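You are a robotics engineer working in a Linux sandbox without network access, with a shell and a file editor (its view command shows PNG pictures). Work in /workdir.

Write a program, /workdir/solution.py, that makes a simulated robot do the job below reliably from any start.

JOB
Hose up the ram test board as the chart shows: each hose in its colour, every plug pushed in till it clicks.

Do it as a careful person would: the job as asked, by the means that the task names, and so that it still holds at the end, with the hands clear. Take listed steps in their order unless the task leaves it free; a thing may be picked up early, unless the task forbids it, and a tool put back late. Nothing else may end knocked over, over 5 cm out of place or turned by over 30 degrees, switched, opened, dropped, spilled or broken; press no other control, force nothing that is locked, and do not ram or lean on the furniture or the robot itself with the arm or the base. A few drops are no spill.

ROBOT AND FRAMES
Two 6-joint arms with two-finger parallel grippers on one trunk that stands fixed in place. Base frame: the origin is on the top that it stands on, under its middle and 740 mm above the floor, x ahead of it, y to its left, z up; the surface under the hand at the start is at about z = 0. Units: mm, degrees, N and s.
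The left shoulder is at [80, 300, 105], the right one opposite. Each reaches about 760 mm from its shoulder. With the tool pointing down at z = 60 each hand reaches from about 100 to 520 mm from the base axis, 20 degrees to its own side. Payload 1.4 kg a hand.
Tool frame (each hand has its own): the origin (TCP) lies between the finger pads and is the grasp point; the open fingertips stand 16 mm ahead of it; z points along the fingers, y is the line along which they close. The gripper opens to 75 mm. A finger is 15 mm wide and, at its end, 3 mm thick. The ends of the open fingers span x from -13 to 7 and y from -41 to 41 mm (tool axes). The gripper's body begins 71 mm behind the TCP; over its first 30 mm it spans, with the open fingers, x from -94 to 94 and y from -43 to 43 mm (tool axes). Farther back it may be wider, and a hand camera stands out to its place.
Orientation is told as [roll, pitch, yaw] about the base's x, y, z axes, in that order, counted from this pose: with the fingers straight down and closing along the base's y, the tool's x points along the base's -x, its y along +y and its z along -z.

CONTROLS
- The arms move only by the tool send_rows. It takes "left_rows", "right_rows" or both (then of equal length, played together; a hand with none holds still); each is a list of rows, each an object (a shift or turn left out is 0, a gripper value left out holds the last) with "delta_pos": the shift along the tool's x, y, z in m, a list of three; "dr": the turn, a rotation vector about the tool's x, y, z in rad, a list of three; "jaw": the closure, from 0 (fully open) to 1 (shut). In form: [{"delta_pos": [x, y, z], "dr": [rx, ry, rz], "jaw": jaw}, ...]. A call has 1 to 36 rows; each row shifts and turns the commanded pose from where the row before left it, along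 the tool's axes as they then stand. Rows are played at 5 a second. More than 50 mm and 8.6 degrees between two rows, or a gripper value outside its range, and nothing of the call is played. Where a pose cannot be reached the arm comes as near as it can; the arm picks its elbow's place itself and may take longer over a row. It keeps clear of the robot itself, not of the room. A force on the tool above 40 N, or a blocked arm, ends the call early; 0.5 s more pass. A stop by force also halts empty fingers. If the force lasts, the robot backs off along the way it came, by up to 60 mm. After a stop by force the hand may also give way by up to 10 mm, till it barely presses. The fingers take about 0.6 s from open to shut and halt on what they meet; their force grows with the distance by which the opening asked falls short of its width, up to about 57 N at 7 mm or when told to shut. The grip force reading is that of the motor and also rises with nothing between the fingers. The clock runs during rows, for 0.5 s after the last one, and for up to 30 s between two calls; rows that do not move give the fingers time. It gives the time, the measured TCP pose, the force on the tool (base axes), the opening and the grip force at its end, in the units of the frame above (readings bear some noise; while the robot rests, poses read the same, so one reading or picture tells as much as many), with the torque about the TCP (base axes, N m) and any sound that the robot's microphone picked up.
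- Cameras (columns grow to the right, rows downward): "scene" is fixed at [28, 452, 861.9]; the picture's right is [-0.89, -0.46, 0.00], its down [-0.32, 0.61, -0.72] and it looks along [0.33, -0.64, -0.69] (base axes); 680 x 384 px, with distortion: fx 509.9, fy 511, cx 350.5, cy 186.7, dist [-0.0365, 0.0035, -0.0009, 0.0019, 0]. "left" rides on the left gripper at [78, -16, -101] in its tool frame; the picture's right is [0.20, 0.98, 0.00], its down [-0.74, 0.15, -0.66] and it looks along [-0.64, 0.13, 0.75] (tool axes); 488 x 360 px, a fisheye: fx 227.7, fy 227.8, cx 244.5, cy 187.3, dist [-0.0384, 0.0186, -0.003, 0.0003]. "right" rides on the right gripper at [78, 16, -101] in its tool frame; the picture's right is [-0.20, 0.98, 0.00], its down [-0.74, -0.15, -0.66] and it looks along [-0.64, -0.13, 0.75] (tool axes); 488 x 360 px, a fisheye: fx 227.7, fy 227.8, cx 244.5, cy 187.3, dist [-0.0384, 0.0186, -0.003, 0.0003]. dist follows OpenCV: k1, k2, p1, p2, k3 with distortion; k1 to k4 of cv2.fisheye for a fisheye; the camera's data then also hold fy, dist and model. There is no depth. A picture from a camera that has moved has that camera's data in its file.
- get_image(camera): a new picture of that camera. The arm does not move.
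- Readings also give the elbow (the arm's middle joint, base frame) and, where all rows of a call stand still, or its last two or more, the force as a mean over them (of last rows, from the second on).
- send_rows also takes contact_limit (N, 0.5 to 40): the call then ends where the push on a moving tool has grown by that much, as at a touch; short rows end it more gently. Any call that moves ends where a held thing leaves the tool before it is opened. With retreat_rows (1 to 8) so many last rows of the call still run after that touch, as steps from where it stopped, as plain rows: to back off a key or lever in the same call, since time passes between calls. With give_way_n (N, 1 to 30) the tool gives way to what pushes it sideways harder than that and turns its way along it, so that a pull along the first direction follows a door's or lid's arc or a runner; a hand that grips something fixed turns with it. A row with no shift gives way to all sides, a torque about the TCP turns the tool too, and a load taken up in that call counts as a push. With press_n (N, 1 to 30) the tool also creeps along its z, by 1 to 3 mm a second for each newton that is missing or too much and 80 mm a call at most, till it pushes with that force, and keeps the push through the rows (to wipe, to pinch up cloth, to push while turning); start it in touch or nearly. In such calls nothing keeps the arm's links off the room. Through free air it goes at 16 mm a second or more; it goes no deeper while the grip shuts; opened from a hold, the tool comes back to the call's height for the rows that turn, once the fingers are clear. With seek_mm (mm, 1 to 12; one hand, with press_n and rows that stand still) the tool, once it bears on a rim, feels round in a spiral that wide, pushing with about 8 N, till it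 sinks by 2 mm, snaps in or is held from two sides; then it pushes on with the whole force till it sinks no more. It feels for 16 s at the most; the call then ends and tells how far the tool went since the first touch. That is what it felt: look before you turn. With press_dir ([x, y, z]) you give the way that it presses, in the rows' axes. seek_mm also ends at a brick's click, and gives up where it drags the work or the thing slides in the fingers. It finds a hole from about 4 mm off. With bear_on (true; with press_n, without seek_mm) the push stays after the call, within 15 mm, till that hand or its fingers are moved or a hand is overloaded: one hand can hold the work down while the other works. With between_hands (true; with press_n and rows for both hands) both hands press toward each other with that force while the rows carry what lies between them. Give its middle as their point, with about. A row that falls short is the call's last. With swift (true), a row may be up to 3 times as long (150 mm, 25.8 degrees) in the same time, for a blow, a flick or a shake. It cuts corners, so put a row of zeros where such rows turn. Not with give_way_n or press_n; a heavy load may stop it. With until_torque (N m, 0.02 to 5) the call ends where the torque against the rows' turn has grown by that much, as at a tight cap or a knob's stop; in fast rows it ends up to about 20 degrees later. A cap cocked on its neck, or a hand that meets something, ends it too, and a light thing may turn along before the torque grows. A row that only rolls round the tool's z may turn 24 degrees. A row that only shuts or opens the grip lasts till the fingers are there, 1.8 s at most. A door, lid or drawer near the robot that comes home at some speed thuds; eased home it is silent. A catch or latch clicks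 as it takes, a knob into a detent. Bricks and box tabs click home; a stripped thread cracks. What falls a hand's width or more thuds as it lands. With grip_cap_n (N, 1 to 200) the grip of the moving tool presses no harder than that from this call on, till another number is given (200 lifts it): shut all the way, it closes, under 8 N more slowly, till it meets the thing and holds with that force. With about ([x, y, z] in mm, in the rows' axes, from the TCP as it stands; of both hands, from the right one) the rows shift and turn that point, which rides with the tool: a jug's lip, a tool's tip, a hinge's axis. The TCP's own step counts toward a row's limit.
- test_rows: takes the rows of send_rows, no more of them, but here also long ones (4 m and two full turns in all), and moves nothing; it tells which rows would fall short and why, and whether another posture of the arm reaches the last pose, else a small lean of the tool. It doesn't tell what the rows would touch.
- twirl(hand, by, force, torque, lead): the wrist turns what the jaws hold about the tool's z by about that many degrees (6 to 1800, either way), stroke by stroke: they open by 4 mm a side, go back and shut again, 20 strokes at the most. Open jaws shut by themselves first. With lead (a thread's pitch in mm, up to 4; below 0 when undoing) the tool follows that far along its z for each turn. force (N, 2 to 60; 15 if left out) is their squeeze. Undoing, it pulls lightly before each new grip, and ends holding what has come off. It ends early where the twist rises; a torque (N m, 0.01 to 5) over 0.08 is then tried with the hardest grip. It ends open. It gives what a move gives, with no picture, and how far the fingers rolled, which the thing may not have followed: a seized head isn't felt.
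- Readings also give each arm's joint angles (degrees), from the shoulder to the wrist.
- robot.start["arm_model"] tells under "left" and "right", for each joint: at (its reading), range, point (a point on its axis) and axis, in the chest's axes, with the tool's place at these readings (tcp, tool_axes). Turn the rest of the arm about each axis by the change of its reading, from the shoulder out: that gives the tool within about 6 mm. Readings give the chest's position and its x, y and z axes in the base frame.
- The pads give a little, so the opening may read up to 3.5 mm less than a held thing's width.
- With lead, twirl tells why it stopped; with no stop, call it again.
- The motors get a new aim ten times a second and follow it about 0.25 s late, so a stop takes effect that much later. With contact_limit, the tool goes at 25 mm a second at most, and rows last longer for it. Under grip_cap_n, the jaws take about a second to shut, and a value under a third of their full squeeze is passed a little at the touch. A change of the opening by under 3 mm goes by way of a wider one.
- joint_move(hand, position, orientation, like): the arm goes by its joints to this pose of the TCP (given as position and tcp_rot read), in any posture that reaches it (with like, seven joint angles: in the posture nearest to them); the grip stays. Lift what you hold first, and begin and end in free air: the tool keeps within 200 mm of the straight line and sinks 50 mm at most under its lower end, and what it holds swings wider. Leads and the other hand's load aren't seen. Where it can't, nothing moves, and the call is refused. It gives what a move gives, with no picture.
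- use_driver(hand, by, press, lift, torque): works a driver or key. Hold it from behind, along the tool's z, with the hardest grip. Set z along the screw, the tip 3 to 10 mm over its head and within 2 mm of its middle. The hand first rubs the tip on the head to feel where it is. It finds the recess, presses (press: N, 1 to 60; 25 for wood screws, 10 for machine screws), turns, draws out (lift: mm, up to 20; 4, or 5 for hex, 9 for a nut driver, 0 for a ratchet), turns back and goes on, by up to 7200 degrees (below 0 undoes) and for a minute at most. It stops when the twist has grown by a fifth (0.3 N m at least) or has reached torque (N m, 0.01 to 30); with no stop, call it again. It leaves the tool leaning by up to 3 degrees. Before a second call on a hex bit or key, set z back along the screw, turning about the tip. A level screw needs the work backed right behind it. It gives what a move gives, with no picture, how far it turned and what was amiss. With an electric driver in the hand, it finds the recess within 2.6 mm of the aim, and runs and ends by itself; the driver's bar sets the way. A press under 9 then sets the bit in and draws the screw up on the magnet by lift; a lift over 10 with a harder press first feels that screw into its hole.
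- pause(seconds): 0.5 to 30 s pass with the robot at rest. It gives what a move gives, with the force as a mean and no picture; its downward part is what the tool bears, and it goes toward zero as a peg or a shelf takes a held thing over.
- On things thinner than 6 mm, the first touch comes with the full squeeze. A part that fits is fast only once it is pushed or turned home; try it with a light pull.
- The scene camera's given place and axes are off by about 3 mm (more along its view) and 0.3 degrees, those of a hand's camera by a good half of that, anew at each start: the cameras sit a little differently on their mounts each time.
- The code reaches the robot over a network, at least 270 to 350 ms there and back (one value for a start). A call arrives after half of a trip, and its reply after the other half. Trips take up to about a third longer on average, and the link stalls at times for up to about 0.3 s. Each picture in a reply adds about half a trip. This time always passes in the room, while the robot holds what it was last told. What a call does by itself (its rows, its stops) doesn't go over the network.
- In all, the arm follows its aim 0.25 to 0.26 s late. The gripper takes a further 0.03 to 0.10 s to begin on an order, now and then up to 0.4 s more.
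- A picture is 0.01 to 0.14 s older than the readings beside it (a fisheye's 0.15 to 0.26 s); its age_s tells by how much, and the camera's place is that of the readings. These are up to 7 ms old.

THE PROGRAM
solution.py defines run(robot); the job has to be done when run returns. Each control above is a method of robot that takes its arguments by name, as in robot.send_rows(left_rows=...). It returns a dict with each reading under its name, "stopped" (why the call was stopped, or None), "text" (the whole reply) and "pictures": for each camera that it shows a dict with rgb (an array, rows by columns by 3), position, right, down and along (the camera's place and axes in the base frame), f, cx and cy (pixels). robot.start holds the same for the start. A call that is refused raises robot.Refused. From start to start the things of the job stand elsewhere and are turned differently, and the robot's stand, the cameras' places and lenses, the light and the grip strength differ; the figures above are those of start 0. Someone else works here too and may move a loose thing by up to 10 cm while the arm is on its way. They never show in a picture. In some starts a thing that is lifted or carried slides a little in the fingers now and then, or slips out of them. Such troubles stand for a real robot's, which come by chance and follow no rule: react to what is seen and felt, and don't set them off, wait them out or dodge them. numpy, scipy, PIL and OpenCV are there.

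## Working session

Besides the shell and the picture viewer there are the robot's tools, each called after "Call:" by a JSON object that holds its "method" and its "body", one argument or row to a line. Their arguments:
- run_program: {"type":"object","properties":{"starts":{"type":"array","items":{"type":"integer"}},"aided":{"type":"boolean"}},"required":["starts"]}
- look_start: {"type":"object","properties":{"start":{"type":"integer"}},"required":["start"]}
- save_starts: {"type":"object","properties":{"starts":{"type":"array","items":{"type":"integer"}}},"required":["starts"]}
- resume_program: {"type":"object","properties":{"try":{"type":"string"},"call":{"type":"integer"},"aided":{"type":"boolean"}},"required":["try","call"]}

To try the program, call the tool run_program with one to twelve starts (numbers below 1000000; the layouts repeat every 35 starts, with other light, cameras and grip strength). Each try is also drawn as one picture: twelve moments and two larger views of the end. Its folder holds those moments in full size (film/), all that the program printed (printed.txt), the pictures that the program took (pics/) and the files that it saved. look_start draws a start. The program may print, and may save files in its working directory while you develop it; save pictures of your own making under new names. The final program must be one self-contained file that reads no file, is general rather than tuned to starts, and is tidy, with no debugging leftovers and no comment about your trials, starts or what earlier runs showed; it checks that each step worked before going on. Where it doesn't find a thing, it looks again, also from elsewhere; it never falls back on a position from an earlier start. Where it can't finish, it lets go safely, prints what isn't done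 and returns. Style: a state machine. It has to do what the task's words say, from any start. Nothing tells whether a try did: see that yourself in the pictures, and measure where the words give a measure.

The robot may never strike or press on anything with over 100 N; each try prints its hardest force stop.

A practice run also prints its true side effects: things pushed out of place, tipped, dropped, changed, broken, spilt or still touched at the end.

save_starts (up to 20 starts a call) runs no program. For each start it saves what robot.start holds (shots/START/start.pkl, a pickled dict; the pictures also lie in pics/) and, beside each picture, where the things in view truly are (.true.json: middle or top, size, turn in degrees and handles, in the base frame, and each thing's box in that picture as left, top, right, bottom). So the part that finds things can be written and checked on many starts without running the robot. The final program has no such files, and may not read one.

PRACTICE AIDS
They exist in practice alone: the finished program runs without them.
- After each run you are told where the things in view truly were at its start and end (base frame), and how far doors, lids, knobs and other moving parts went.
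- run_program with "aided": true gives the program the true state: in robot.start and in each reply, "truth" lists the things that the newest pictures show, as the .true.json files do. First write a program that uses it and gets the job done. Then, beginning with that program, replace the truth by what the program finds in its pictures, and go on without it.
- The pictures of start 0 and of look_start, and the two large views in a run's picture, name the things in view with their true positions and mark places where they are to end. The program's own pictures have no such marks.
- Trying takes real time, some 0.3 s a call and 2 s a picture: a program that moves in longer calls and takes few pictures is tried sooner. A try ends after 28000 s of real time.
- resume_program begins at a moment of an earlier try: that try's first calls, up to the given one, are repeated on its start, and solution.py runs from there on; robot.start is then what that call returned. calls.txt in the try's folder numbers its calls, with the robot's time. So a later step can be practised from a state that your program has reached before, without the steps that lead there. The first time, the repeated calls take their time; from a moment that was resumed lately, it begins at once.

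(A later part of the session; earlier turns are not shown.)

View /workdir/view/t0.png

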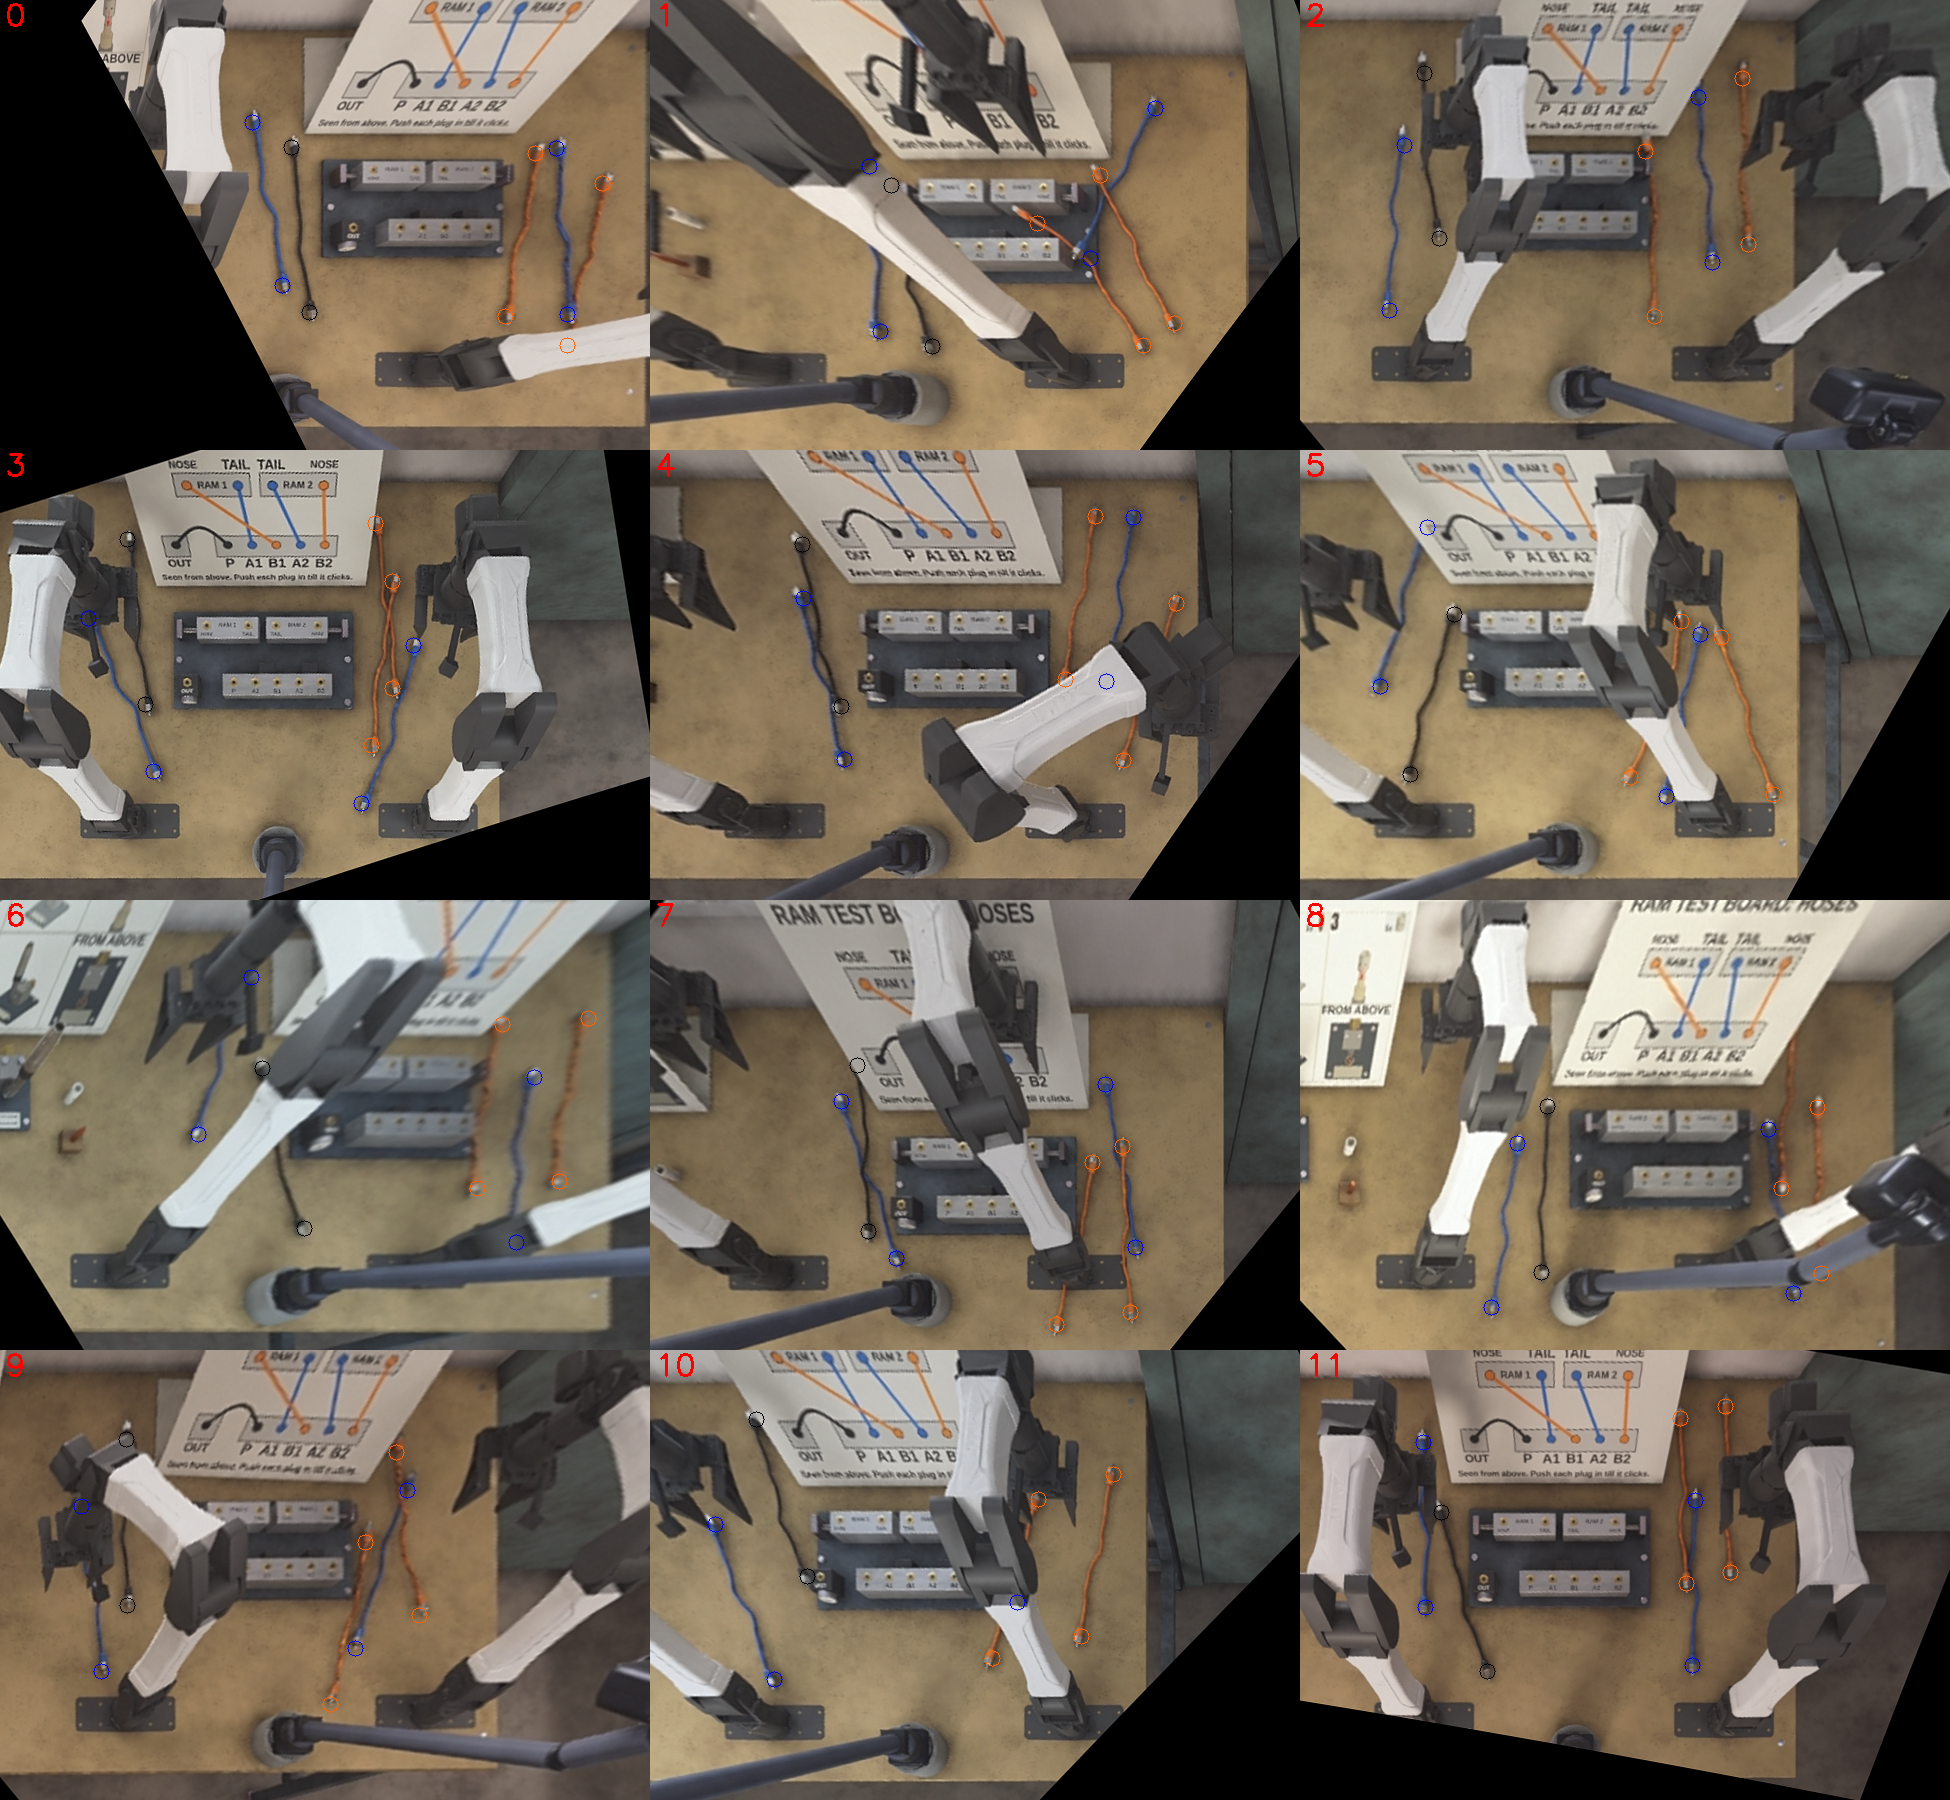

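View /workdir/view/t24.png

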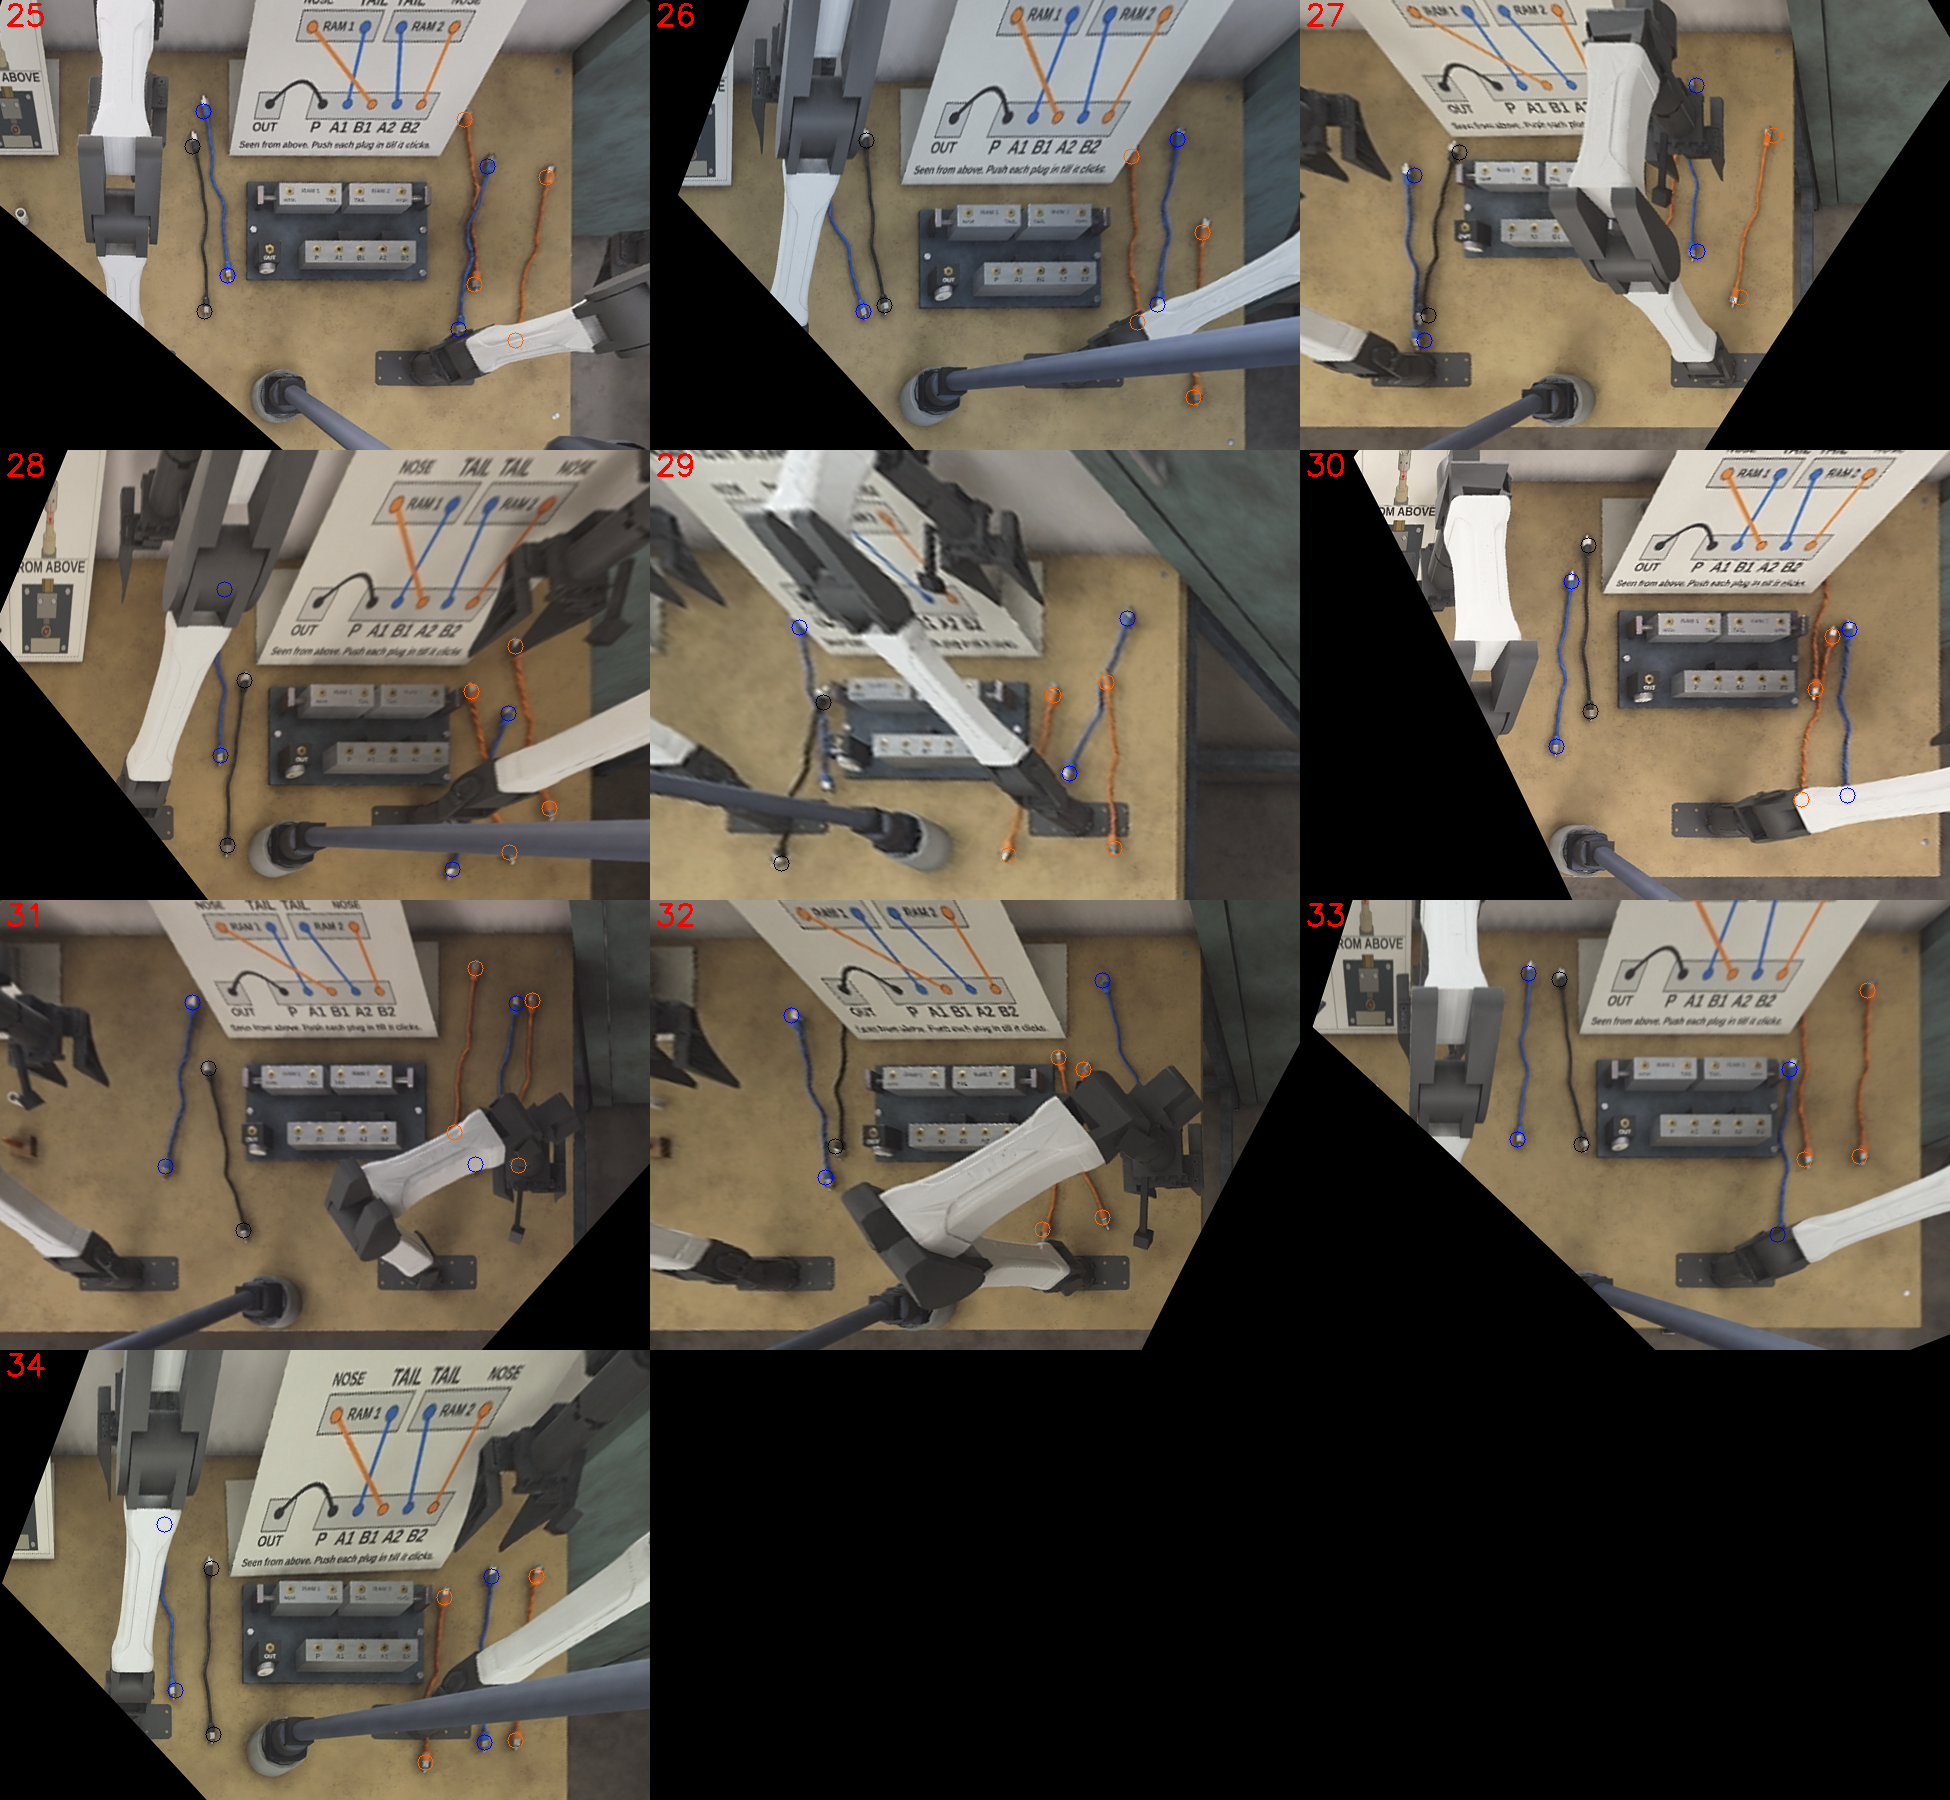

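```bash
cd /workdir; cat > solution.py <<'E'
import numpy as np, time, os, pickle
def run(robot):
    print(os.getcwd(), os.listdir('.'))
    t0=time.time()
    def show(tag,r):
        print('---',tag,round(time.time()-t0,1)); print(r['text']); print({k:(v if k not in('pictures','text') else list(v)[:3]) for k,v in r.items() if k not in('text',)})
    r=robot.send_rows(right_rows=[{'delta_pos':[0,0,-0.04]}]*3,left_rows=[{'delta_pos':[0,0,-0.04]}]*3); show('up',r)
    r=robot.send_rows(right_rows=[{}]*3); show('still',r)
    r=robot.test_rows(right_rows=[{'delta_pos':[-0.6,0,0]}]); print(r)
    r=robot.joint_move(hand='right',position=[380,-20,150],orientation=[0,0,0]); show('jm',r)
    r=robot.get_image(camera='right'); show('img',r)
    r=robot.joint_move(hand='right',position=[380,-20,90],orientation=[0,0,0]); print(r['text'])
    r=robot.get_image(camera='right')
    r=robot.joint_move(hand='right',position=[400,-20,110],orientation=[0,-30,0]); print(r['text'])
    r=robot.get_image(camera='right')
    r=robot.joint_move(hand='left',position=[300,260,40],orientation=[0,0,0]); print(r['text'])
    r=robot.get_image(camera='left')
    r=robot.joint_move(hand='left',position=[380,200,140],orientation=[0,-30,-80]); print(r['text'])
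    r=robot.get_image(camera='left')
    r=robot.get_image(camera='scene')
    r=robot.pause(seconds=1); show('pause',r)
E
```

```text
(no output)
```

Call:
{"method": "run_program", "body": {
  "starts": [3],
  "aided": true
}}

```text
start 3: the program crashed; ended at 3 s after 4 calls; force stops 0; side effects: none; picture: runs/003_start3/film.png
truly, at the start (base frame, mm): black air hose middle [456.0, 281.0, 5.0]; black hose plug middle [292.0, 260.0, 7.0], turned -84.0 degrees; black hose plug middle [621.0, 296.0, 7.0], turned -84.0 degrees; blue air hose middle [310.0, 309.0, 5.0]; blue hose plug middle [158.0, 244.0, 8.0], turned -67.0 degrees; blue hose plug middle [463.0, 373.0, 8.0], turned -67.0 degrees; orange air hose middle [374.0, -207.0, 6.0]; orange hose plug middle [209.0, -192.0, 7.0], turned -95.0 degrees; orange hose plug middle [537.0, -234.0, 8.0], turned -103.0 degrees; blue air hose middle [250.0, -229.0, 4.0]; blue hose plug middle [94.0, -173.0, 8.0], turned -111.0 degrees; blue hose plug middle [409.0, -276.0, 8.0], turned -103.0 degrees; orange air hose middle [489.0, -218.0, 5.0]; orange hose plug middle [324.0, -235.0, 8.0], turned 95.0 degrees; orange hose plug middle [654.0, -201.0, 8.0], turned 97.0 degrees; hose chart middle [629.0, 35.0, 133.0], turned -90.0 degrees
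truly, at the end (base frame, mm): black air hose middle [456.0, 281.0, 5.0]; black hose plug middle [292.0, 260.0, 7.0], turned -84.0 degrees; black hose plug middle [621.0, 296.0, 7.0], turned -84.0 degrees; blue air hose middle [310.0, 309.0, 5.0]; blue hose plug middle [158.0, 244.0, 8.0], turned -67.0 degrees; blue hose plug middle [463.0, 373.0, 8.0], turned -67.0 degrees; orange air hose middle [374.0, -207.0, 6.0]; orange hose plug middle [209.0, -192.0, 7.0], turned -95.0 degrees; orange hose plug middle [537.0, -234.0, 8.0], turned -103.0 degrees; blue air hose middle [250.0, -229.0, 4.0]; blue hose plug middle [94.0, -173.0, 8.0], turned -111.0 degrees; blue hose plug middle [409.0, -276.0, 8.0], turned -103.0 degrees; orange air hose middle [489.0, -218.0, 5.0]; orange hose plug middle [324.0, -235.0, 8.0], turned 95.0 degrees; orange hose plug middle [654.0, -201.0, 8.0], turned 97.0 degrees; hose chart middle [629.0, 35.0, 133.0], turned -90.0 degrees
4.0, 365.0, 8.0], [444.0, 365.0, 8.0]], 'top_z': 8.0}, {'name': 'blue hose plug', 'centre': [158.0, 244.0, 8.0], 'size': [14.0, 17.0, 42.0], 'yaw': -67.0, 'tilt': 91, 'foot_top_z': [0.0, 17.0]}, {'name': 'blue hose plug', 'centre': [463.0, 373.0, 8.0], 'size': [14.0, 17.0, 42.0], 'yaw': -67.0, 'tilt': 91, 'foot_top_z': [0.0, 17.0]}, {'name': 'orange air hose', 'centre': [374.0, -207.0, 6.0], 'corners': [[229.0, -193.0, 6.0], [517.0, -230.0, 9.0], [517.0, -230.0, 9.0], [229.0, -193.0, 6.0]], 'top_z': 9.0}, {'name': 'orange hose plug', 'centre': [209.0, -192.0, 7.0], 'size': [14.0, 17.0, 42.0], 'yaw': -95.0, 'tilt': 92, 'foot_top_z': [-4.0, 19.0]}, {'name': 'orange hose plug', 'centre': [537.0, -234.0, 8.0], 'size': [14.0, 17.0, 42.0], 'yaw': -103.0, 'tilt': 87, 'foot_top_z': [-4.0, 20.0]}, {'name': 'blue air hose',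 'centre': [250.0, -229.0, 4.0], 'corners': [[114.0, -180.0, 8.0], [389.0, -271.0, 8.0], [389.0, -271.0, 8.0], [114.0, -180.0, 8.0]], 'top_z': 8.0}, {'name': 'blue hose plug', 'centre': [94.0, -173.0, 8.0], 'size': [14.0, 17.0, 42.0], 'yaw': -111.0, 'tilt': 91, 'foot_top_z': [0.0, 17.0]}, {'name': 'blue hose plug', 'centre': [409.0, -276.0, 8.0], 'size': [14.0, 17.0, 42.0], 'yaw': -103.0, 'tilt': 91, 'foot_top_z': [-1.0, 17.0]}, {'name': 'orange air hose', 'centre': [489.0, -218.0, 5.0], 'corners': [[345.0, -232.0, 7.0], [345.0, -232.0, 7.0], [634.0, -203.0, 7.0], [634.0, -203.0, 7.0]], 'top_z': 7.0}, {'name': 'orange hose plug', 'centre': [324.0, -235.0, 8.0], 'size': [14.0, 17.0, 42.0], 'yaw': 95.0, 'tilt': 94, 'foot_top_z': [-3.0, 20.0]}, {'name': 'orange hose plug', 'centre': [654.0, -201.0, 8.0], 'size': [14.0, 17.0, 42.0], 'yaw': 97.0, 'tilt': 95, 'foot_top_z': [-3.0, 20.0]}, {'name': 'hose chart', 'centre': [629.0, 35.0, 133.0], 'size': [420.0, 193.0, 265.0], 'yaw': -90.0, 'tilt': 0, 'foot_top_z': [0.0, 265.0]}], 'pictures': {}}
Traceback (most recent call last):
  File "solution.py", line 10, in run
    r=robot.joint_move(hand='right',position=[380,-20,150],orientation=[0,0,0]); show('jm',r)
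Refused: it found no way there; nothing moved
```

```bash
cd /workdir; ls -R runs | head -50; cut -c1-900 runs/003_start3/printed.txt | head -80; cat runs/003_start3/calls.txt
```

```text
runs:
003_start3

runs/003_start3:
calls.txt
film
film.png
pics
printed.txt
solution.py

runs/003_start3/film:
00_0s.png
01_0s.png
02_0s.png
03_0s.png
04_0s.png
05_0s.png
06_3s.png
07_3s.png
08_3s.png
09_3s.png
10_3s.png
11_3s.png

runs/003_start3/pics:
000_left.json
000_left.png
000_right.json
000_right.png
000_scene.json
000_scene.png
/workdir/runs/003_start3 ['.link', 'solution.py', 'printed.txt', 'pics']
--- up 0.6
t: 0.9
left_position: [397.0, 295.6, 152.3]
left_tcp_rot: [-0.4, 0.1, 0.1]
left_force: [-2.7, -0.9, -1.1]
left_moment: [0.0, -0.03, -0.01]
left_opening: 74.9
left_gripper_force: 0.0
left_joint angles: [0.5, 25.6, 0.0, 66.9, 87.6, 89.6, 0.6]
left_elbow: [194.3, 299.0, 341.3]
left hand out of reach, approached as far as the arm can: row 1 (row 1: joint 4 at its end (1 is at the shoulder); short by 5.0 mm and 0.0 degrees)
right_position: [397.1, -295.5, 147.2]
right_tcp_rot: [0.3, 1.3, 0.2]
right_force: [-3.2, -0.4, -1.5]
right_moment: [0.02, -0.01, -0.03]
right_opening: 75.2
right_gripper_force: 0.1
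right_joint angles: [0.6, 26.6, 0.0, 66.8, 87.9, 89.7, 0.4]
right_elbow: [198.1, -298.2, 340.2]
right hand out of reach, approached as far as the arm can: row 1 (row 1: joint 4 at its end (1 is at the shoulder); short by 16.0 mm and 0.0 degrees)
left joints allow a turn about the tool's z of: [120.0, -120.0]
right joints allow a turn about the tool's z of: [120.0, -120.0]
chest position: [0.0, -0.1, 105.0]
chest axes: [[1.0, 0.0, 0.0], [0.0, 1.0, 0.0], [0.0, 0.0, 1.0]]
{'stopped': None, 't': 0.9, 'left_position': [397.0, 295.6, 152.3], 'left_tcp_rot': [-0.4, 0.1, 0.1], 'left_force': [-2.7, -0.9, -1.1], 'left_moment': [0.0, -0.03, -0.01], 'left_opening': 74.9, 'left_gripper_force': 0.0, 'left_joint angles': [0.5, 25.6, 0.0, 66.9, 87.6, 89.6, 0.6], 'left_elbow': [194.3, 299.0, 341.3], 'left hand out of reach, approached as far as the arm can': 'row 1 (row 1: joint 4 at its end (1 is at the shoulder); short by 5.0 mm and 0.0 degrees)', 'right_position': [397.1, -295.5, 147.2], 'right_tcp_rot': [0.3, 1.3, 0.2], 'right_force': [-3.2, -0.4, -1.5], 'right_moment': [0.02, -0.01, -0.03], 'right_opening': 75.2, 'right_gripper_force': 0.1, 'right_joint angles': [0.6, 26.6, 0.0, 66.8, 87.9, 89.7, 0.4], 'right_elbow': [198.1, -298.2, 340.2], 'right hand out of reach, approached as far as the arm can': 'row 1 (row 1: joint 4 at its end (1 is at the shoulder); short 
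--- still 1.3
t: 2.3
left_position: [397.1, 295.6, 152.4]
left_tcp_rot: [-0.4, 0.1, 0.1]
left_force: [-2.2, 0.5, -1.0]
left_mean force: [-2.45, -0.26, -0.87]
left_moment: [-0.03, -0.03, 0.02]
left_opening: 74.9
left_gripper_force: 0.1
left_joint angles: [0.5, 25.6, 0.0, 66.9, 87.6, 89.6, 0.6]
left_elbow: [194.3, 299.0, 341.3]
right_position: [397.2, -295.5, 147.2]
right_tcp_rot: [0.3, 1.2, 0.2]
right_force: [-4.4, -0.4, -0.3]
right_mean force: [-2.68, 0.31, -0.98]
right_moment: [0.01, 0.01, 0.03]
right_opening: 75.2
right_gripper_force: 0.1
right_joint angles: [0.6, 26.6, 0.0, 66.8, 87.9, 89.7, 0.3]
right_elbow: [198.1, -298.2, 340.2]
right joints allow a turn about the tool's z of: [120.0, -120.0]
chest position: [0.0, -0.1, 105.0]
chest axes: [[1.0, 0.0, 0.0], [0.0, 1.0, 0.0], [0.0, 0.0, 1.0]]
{'stopped': None, 't': 2.3, 'left_position': [397.1, 295.6, 152.4], 'left_tcp_rot': [-0.4, 0.1, 0.1], 'left_force': [-2.2, 0.5, -1.0], 'left_mean force': [-2.45, -0.26, -0.87], 'left_moment': [-0.03, -0.03, 0.02], 'left_opening': 74.9, 'left_gripper_force': 0.1, 'left_joint angles': [0.5, 25.6, 0.0, 66.9, 87.6, 89.6, 0.6], 'left_elbow': [194.3, 299.0, 341.3], 'right_position': [397.2, -295.5, 147.2], 'right_tcp_rot': [0.3, 1.2, 0.2], 'right_force': [-4.4, -0.4, -0.3], 'right_mean force': [-2.68, 0.31, -0.98], 'right_moment': [0.01, 0.01, 0.03], 'right_opening': 75.2, 'right_gripper_force': 0.1, 'right_joint angles': [0.6, 26.6, 0.0, 66.8, 87.9, 89.7, 0.3], 'right_elbow': [198.1, -298.2, 340.2], "right joints allow a turn about the tool's z of": [120.0, -120.0], 'chest position': [0.0, -0.1, 105.0], 'chest axes': [[1.0, 0.0, 0.0], [0.0, 1.0, 0.0], [0.0, 0.0, 1.0]], 'truth': [{'name': 'bla
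{'stopped': None, 'text': 'right hand would fall short: row 1 (row 1: joint 4 at its end (1 is at the shoulder); short by 596.0 mm and 0.0 degrees; no clear posture reaches the last pose from here)', 'right hand would fall short': 'row 1 (row 1: joint 4 at its end (1 is at the shoulder); short by 596.0 mm and 0.0 degrees; no clear posture reaches the last pose from here)', 'truth': [{'name': 'black air hose', 'centre': [456.0, 281.0, 5.0], 'corners': [[312.0, 263.0, 6.0], [312.0, 263.0, 6.0], [600.0, 294.0, 7.0], [600.0, 294.0, 7.0]], 'top_z': 7.0}, {'name': 'black hose plug', 'centre': [292.0, 260.0, 7.0], 'size': [14.0, 17.0, 42.0], 'yaw': -84.0, 'tilt': 92, 'foot_top_z': [-4.0, 19.0]}, {'name': 'black hose plug', 'centre': [621.0, 296.0, 7.0], 'size': [14.0, 17.0, 42.0], 'yaw': -84.0, 'tilt': 90, 'foot_top_z': [-4.0, 18.0]}, {'name': 'blue air hose', 'centre': [310.0, 309.0, 5.0], 'co
Traceback (most recent call last):
  File "solution.py", line 10, in run
    r=robot.joint_move(hand='right',position=[380,-20,150],orientation=[0,0,0]); show('jm',r)
Refused: it found no way there; nothing moved
1 0.9 s send_rows
2 2.3 s send_rows
3 2.6 s test_rows
```

```bash
cd /workdir; cat > k0.py <<'E'
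import pickle, numpy as np, os
from scipy.spatial.transform import Rotation as Rot
np.set_printoptions(precision=2,suppress=True,linewidth=200)
for i in [0,3,9,4]:
  d=pickle.load(open(f'shots/{i}/start.pkl','rb'))
  for h in('left','right'):
    m=d['arm_model'][h]
    at=np.array(m['at']); P=np.array(m['point']); A=np.array(m['axis']); tcp=np.array(m['tcp']); R=np.array(m['tool_axes']).T
    target=np.array([0,0,0,90,0,90,0.])
    for j in [0,1,3,4,5,6]:
        Q=Rot.from_rotvec(A[j]/np.linalg.norm(A[j])*np.radians(target[j]-at[j])).as_matrix()
        P[j+1:]=(P[j+1:]-P[j])@Q.T+P[j]; A[j+1:]=A[j+1:]@Q.T; tcp=Q@(tcp-P[j])+P[j]; R=Q@R
    print(i,h,P[[0,1,3,4,5,6]].ravel(),tcp); print('   ',A[[0,1,3,4,5,6]].ravel(),R.ravel())
for i in range(0,35,3):
  if not os.path.exists(f'shots/{i}'):continue
  d=pickle.load(open(f'shots/{i}/start.pkl','rb'))
  for h in('left','right'):
    c=d['pictures'][h]
    R=Rot.from_euler('xyz',d[h+'_tcp_rot'],degrees=True).as_matrix()@np.diag([-1,1,-1.])
    print(i,h,R.T@(c['position']-d[h+'_position']),R.T@c['right'],R.T@c['along'],c['f'],c['cx'],c['cy'],c['rgb'].shape,c['model'],d['chest position'])
E
python3 k0.py
```

```text
0 left [ 60.   300.   -40.9   80.   299.96   0.    80.02 299.96 264.01 324.98 299.99 324.08 399.06 300.   363.57 434.28 300.02 324.04] [565.27 299.96 280.04]
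    [ 0.  0. -1. -0.  1.  0. -0.  1. -0. -0.  1. -0.  0. -0.  1. -1.  0. -0.] [ 0.  0.  1.  0.  1. -0. -1.  0.  0.]
0 right [  60.   -300.    -40.9    80.04 -299.96    0.     80.01 -299.99  264.05  325.03 -299.96  323.97  398.96 -300.01  363.41  434.33 -299.98  323.92] [ 565.26 -300.06  279.89]
    [ 0.  0.  1.  0.  1.  0.  0.  1. -0.  0.  1. -0. -0.  0. -1.  1. -0. -0.] [-0.  0.  1. -0.  1. -0. -1. -0. -0.]
3 left [ 60.   300.   -40.9   80.   299.95   0.    79.94 299.97 264.02 324.94 300.01 324.06 398.98 300.   363.62 434.25 299.97 324.13] [565.3  300.06 280.1 ]
    [ 0.  0. -1. -0.  1.  0. -0.  1. -0. -0.  1.  0. -0. -0.  1. -1. -0.  0.] [-0. -0.  1.  0.  1.  0. -1.  0. -0.]
3 right [  60.   -300.    -40.9    80.   -299.96   -0.     79.98 -300.01  264.09  324.98 -299.97  324.04  398.97 -299.98  363.5   434.23 -300.05  323.99] [ 565.29 -300.07  280.02]
    [ 0.  0.  1.  0.  1.  0.  0.  1.  0.  0.  1.  0.  0. -0. -1.  1. -0.  0.] [ 0. -0.  1. -0.  1. -0. -1. -0.  0.]
9 left [ 60.   300.   -40.9   79.96 299.95   0.    79.99 299.97 264.02 324.97 299.99 324.06 398.96 300.01 363.59 434.27 299.96 324.08] [565.29 299.98 280.12]
    [ 0.  0. -1. -0.  1.  0. -0.  1.  0. -0.  1. -0. -0.  0.  1. -1. -0. -0.] [ 0. -0.  1.  0.  1.  0. -1.  0.  0.]
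9 right [  60.   -300.    -40.9    80.   -299.93   -0.     79.92 -300.01  264.05  324.94 -299.97  324.    398.92 -300.02  363.57  434.17 -299.99  323.99] [ 565.25 -299.99  280.09]
    [ 0.  0.  1. -0.  1.  0. -0.  1. -0. -0.  1. -0.  0. -0. -1.  1.  0.  0.] [ 0. -0.  1.  0.  1.  0. -1.  0.  0.]
4 left [ 60.   300.   -40.9   80.   299.97   0.    80.01 299.95 264.01 324.96 300.04 324.09 398.98 299.98 363.6  434.27 300.04 324.13] [565.32 300.07 280.13]
    [ 0.  0. -1. -0.  1.  0. -0.  1.  0. -0.  1.  0. -0. -0.  1. -1. -0. -0.] [ 0. -0.  1.  0.  1.  0. -1.  0.  0.]
4 right [  60.   -300.    -40.9    79.95 -299.99    0.     80.06 -299.96  264.05  325.05 -299.94  324.02  399.07 -300.04  363.48  434.35 -300.    324.04] [ 565.34 -299.99  279.97]
    [ 0.  0.  1. -0.  1.  0. -0.  1.  0. -0.  1.  0. -0. -0. -1.  1. -0. -0.] [-0. -0.  1.  0.  1. -0. -1.  0. -0.]
0 left [  77.56  -16.1  -100.38] [0.2  0.98 0.  ] [-0.64  0.13  0.75] 227.7 244.5 187.3 (360, 488, 3) fisheye [0.2, 0.2, 105.0]
0 right [  77.62   16.89 -100.62] [-0.2   0.98 -0.  ] [-0.64 -0.13  0.75] 227.7 244.5 187.3 (360, 488, 3) fisheye [0.2, 0.2, 105.0]
3 left [  77.74  -15.97 -100.82] [0.2  0.98 0.  ] [-0.64  0.13  0.75] 227.7 244.5 187.3 (360, 488, 3) fisheye [0.0, -0.1, 105.0]
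3 right [  77.28   17.26 -100.83] [-0.2   0.98  0.  ] [-0.64 -0.13  0.75] 227.7 244.5 187.3 (360, 488, 3) fisheye [0.0, -0.1, 105.0]
6 left [  77.49  -16.2  -100.78] [0.2  0.98 0.  ] [-0.64  0.13  0.75] 227.7 244.5 187.3 (360, 488, 3) fisheye [0.2, -0.0, 105.0]
6 right [  77.01   15.36 -100.57] [-0.2   0.98  0.  ] [-0.64 -0.13  0.75] 227.7 244.5 187.3 (360, 488, 3) fisheye [0.2, -0.0, 105.0]
9 left [  77.58  -16.1  -100.83] [ 0.2   0.98 -0.  ] [-0.64  0.13  0.76] 227.7 244.5 187.3 (360, 488, 3) fisheye [-0.1, -0.0, 105.0]
9 right [  77.6    14.82 -100.48] [-0.21  0.98 -0.  ] [-0.64 -0.13  0.75] 227.7 244.5 187.3 (360, 488, 3) fisheye [-0.1, -0.0, 105.0]
12 left [  77.75  -15.91 -100.96] [ 0.2   0.98 -0.  ] [-0.64  0.13  0.75] 227.7 244.5 187.3 (360, 488, 3) fisheye [0.1, -0.2, 105.2]
12 right [  77.97   17.59 -100.7 ] [-0.2   0.98 -0.  ] [-0.64 -0.13  0.75] 227.7 244.5 187.3 (360, 488, 3) fisheye [0.1, -0.2, 105.2]
15 left [  77.81  -16.09 -100.35] [0.2  0.98 0.  ] [-0.64  0.13  0.75] 227.7 244.5 187.3 (360, 488, 3) fisheye [-0.0, 0.0, 104.8]
15 right [  78.85   16.09 -100.52] [-0.2   0.98  0.  ] [-0.64 -0.13  0.75] 227.7 244.5 187.3 (360, 488, 3) fisheye [-0.0, 0.0, 104.8]
18 left [  77.54  -15.93 -100.68] [0.2  0.98 0.  ] [-0.64  0.13  0.75] 227.7 244.5 187.3 (360, 488, 3) fisheye [-0.0, 0.0, 104.9]
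18 right [  77.98   17.29 -100.48] [-0.2   0.98  0.  ] [-0.64 -0.13  0.75] 227.7 244.5 187.3 (360, 488, 3) fisheye [-0.0, 0.0, 104.9]
21 left [  77.79  -16.22 -100.53] [0.2  0.98 0.  ] [-0.64  0.13  0.76] 227.7 244.5 187.3 (360, 488, 3) fisheye [-0.1, 0.1, 104.9]
21 right [  78.56   16.74 -100.94] [-0.2   0.98  0.  ] [-0.64 -0.13  0.75] 227.7 244.5 187.3 (360, 488, 3) fisheye [-0.1, 0.1, 104.9]
24 left [  77.38  -15.8  -100.63] [0.2  0.98 0.  ] [-0.64  0.13  0.75] 227.7 244.5 187.3 (360, 488, 3) fisheye [0.0, -0.1, 105.0]
24 right [  76.73   16.09 -100.51] [-0.2   0.98  0.  ] [-0.64 -0.13  0.75] 227.7 244.5 187.3 (360, 488, 3) fisheye [0.0, -0.1, 105.0]
27 left [  77.85  -16.13 -100.64] [0.2  0.98 0.  ] [-0.64  0.13  0.75] 227.7 244.5 187.3 (360, 488, 3) fisheye [-0.1, -0.0, 105.1]
27 right [  78.72   15.59 -100.4 ] [-0.2   0.98 -0.  ] [-0.64 -0.13  0.75] 227.7 244.5 187.3 (360, 488, 3) fisheye [-0.1, -0.0, 105.1]
30 left [  77.86  -15.76 -100.51] [ 0.2   0.98 -0.  ] [-0.64  0.13  0.75] 227.7 244.5 187.3 (360, 488, 3) fisheye [0.0, -0.0, 105.0]
30 right [  77.54   17.03 -100.79] [-0.2   0.98 -0.  ] [-0.64 -0.13  0.75] 227.7 244.5 187.3 (360, 488, 3) fisheye [0.0, -0.0, 105.0]
33 left [  77.95  -16.   -100.51] [0.2  0.98 0.  ] [-0.64  0.13  0.75] 227.7 244.5 187.3 (360, 488, 3) fisheye [-0.1, 0.1, 104.9]
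33 right [  77.69   17.25 -100.85] [-0.2   0.98 -0.  ] [-0.64 -0.13  0.75] 227.7 244.5 187.3 (360, 488, 3) fisheye [-0.1, 0.1, 104.9]
```

```bash
mkdir -p /workdir/src; cd /workdir; cat > src/kin.py <<'E'
import numpy as np
from scipy.spatial.transform import Rotation as Rot

SIDE = {'left': -1.0, 'right': 1.0}
TOOL_DOWN = np.diag([-1.0, 1.0, -1.0])
FLANGE = np.array([[0.0, 0.0, 1.0], [0.0, 1.0, 0.0], [-1.0, 0.0, 0.0]])
LOW = np.array([-148.0, -88.0, 2.0, -88.0, 2.0, -118.0])
HIGH = np.array([173.0, 118.0, 175.0, 88.0, 178.0, 118.0])
UPPER, FORE, FORE_BEND, LINK = 264.0, np.hypot(245.0, 60.0), np.arctan2(60.0, 245.0), 74.0
WRIST_TO_TCP = np.array([44.0, 0.0, 166.3])
def rx(a):
    c,s=np.cos(a),np.sin(a); return np.array([[1,0,0],[0,c,-s],[0,s,c]])
def ry(a):
    c,s=np.cos(a),np.sin(a); return np.array([[c,0,s],[0,1,0],[-s,0,c]])
def rz(a):
    c,s=np.cos(a),np.sin(a); return np.array([[c,-s,0],[s,c,0],[0,0,1]])
def pose(R,p):
    T=np.eye(4); T[:3,:3]=R; T[:3,3]=p; return T
def from_rpy(rpy): return Rot.from_euler('xyz',rpy,degrees=True).as_matrix()@TOOL_DOWN
def to_rpy(R): return Rot.from_matrix(R@TOOL_DOWN).as_euler('xyz',degrees=True)
def chain(hand,q):
    s=SIDE[hand]; q=np.radians(q)
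    R=rz(s*q[0]); p0=np.array([60.0,-300.0*s,105.0]); p1=p0+R[:,0]*20
    R=R@ry(q[1]); p2=p1+R[:,2]*UPPER
    R=R@ry(q[2]-np.pi/2); p3=p2+R@[245.0,0,60.0]
    R=R@ry(q[3]); p4=p3+R[:,0]*LINK
    R=R@rz(-s*(q[4]-np.pi/2))@rx(s*q[5])@FLANGE
    return [p1,p2,p3,p4],pose(R,p4+R@WRIST_TO_TCP)
def fk(hand,q): return chain(hand,q)[1]
def ik(hand,T):
    s=SIDE[hand]; R=T[:3,:3]; W=T[:3,3]-R@WRIST_TO_TCP-[60.0,-300.0*s,105.0]
    a=np.arctan2(W[1],W[0]); M=rz(-a)@R@FLANGE.T
    yaw=np.arcsin(np.clip(M[1,0],-1,1)); phi=np.arctan2(-M[2,0],M[0,0]); roll=np.arctan2(-M[1,2],M[1,1])
    r=np.hypot(W[0],W[1])-20-LINK*np.cos(phi); z=W[2]+LINK*np.sin(phi)
    d=np.hypot(r,z)
    if not abs(UPPER-FORE)+1<d<UPPER+FORE-1: return None
    q1=np.arctan2(r,z)-np.arccos((UPPER**2+d*d-FORE**2)/(2*UPPER*d))
    q2=np.pi-np.arccos((UPPER**2+FORE**2-d*d)/(2*UPPER*FORE))+FORE_BEND
    q3=phi-q1-(q2-np.pi/2)
    return np.degrees([s*a,q1,q2,q3,np.pi/2-s*yaw,s*roll])
def margin(q): return -999 if q is None else float(min((q-LOW).min(),(HIGH-q).min()))
E
cat > k1.py <<'E'
import sys; sys.path.insert(0,'src')
from kin import *
np.set_printoptions(precision=1,suppress=True,linewidth=200)
print(fk('right',[-62.2,21.7,80.2,77.9,90.4,-61.9])); print(ik('right',pose(from_rpy([-0.4,.3,-.3]),[187.9,-627.7,118.6])))
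print(ik('left',pose(from_rpy([-0.4,.6,0]),[398.2,295.7,116.3])))
print('pitch range (neg = forward) vs radius, z')
for z in (8,70,120,200):
  for r in (50,100,150,200,250,300,350,400,450,500,550,600,650):
    ok=[p for p in range(-100,80) if margin(ik('right',pose(from_rpy([0,p,0]),[60+r,-300,z])))>2]
    print(z,r,(min(ok),max(ok)) if ok else None,end=' | ')
  print()
E
python3 k1.py
```

```text
[[  -1.     0.    -0.   187.8]
 [   0.     1.    -0.  -628.1]
 [   0.    -0.    -1.   118.4]
 [   0.     0.     0.     1. ]]
[-62.1  21.6  80.3  77.9  90.5 -61.8]
[ 0.5 25.3 75.6 79.7 89.6  0.5]
pitch range (neg = forward) vs radius, z
8 50 (-27, 79) | 8 100 (-37, 74) | 8 150 (-49, 58) | 8 200 (-50, 47) | 8 250 (-55, 37) | 8 300 (-64, 29) | 8 350 (-77, 20) | 8 400 (-80, 12) | 8 450 (-83, 3) | 8 500 (-87, -8) | 8 550 (-92, -19) | 8 600 (-98, -31) | 8 650 (-100, -42) | 
70 50 (-31, 64) | 70 100 (-45, 47) | 70 150 (-55, 38) | 70 200 (-67, 31) | 70 250 (-69, 25) | 70 300 (-74, 18) | 70 350 (-87, 12) | 70 400 (-88, 5) | 70 450 (-91, -3) | 70 500 (-94, -13) | 70 550 (-98, -24) | 70 600 (-100, -35) | 70 650 (-100, -46) | 
120 50 (-31, -21) | 120 100 (-50, 12) | 120 150 (-61, 17) | 120 200 (-72, 16) | 120 250 (-81, 12) | 120 300 (-84, 8) | 120 350 (-95, 3) | 120 400 (-96, -3) | 120 450 (-97, -10) | 120 500 (-100, -19) | 120 550 (-100, -29) | 120 600 (-100, -40) | 120 650 (-100, -51) | 
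200 50 None | 200 100 (-50, -27) | 200 150 (-74, -15) | 200 200 (-84, -9) | 200 250 (-100, -8) | 200 300 (-100, -9) | 200 350 (-100, -12) | 200 400 (-100, -16) | 200 450 (-100, -22) | 200 500 (-100, -30) | 200 550 (-100, -40) | 200 600 (-100, -49) | 200 650 (-100, -59) | 
```

```bash
cd /workdir; cat > src/p2.py <<'E'
import time
def run(robot):
    t0=time.time()
    def jm(h,p,o,cam=None):
        try:
            r=robot.joint_move(hand=h,position=p,orientation=o)
        except robot.Refused as e:
            print('refused',h,p,o,e, ik(h,pose(from_rpy(o),p))); return
        print(round(time.time()-t0,1),r['t'],h,p,o,'->',r[h+'_position'],r[h+'_tcp_rot'],r[h+'_force'],r[h+'_joint angles'],r['stopped'])
        r=robot.get_image(camera=cam or h)
    jm('right',[380,-20,150],[0,-25,30])
    jm('right',[400,0,90],[0,-20,30])
    jm('right',[420,0,110],[0,-50,30])
    jm('left',[290,260,40],[0,0,0])
    jm('left',[310,260,40],[0,-25,0])
    jm('left',[460,360,30],[0,-25,0])
    jm('right',[380,-60,150],[0,-25,30])
    jm('left',[400,140,220],[0,-70,-75])
    robot.get_image(camera='right')
    r=robot.get_image(camera='scene')
    jm('right',[380,-60,150],[0,-25,-30],'left')
    r=robot.get_image(camera='scene')
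E
cat src/kin.py src/p2.py > solution.py
```

```text
(no output)
```

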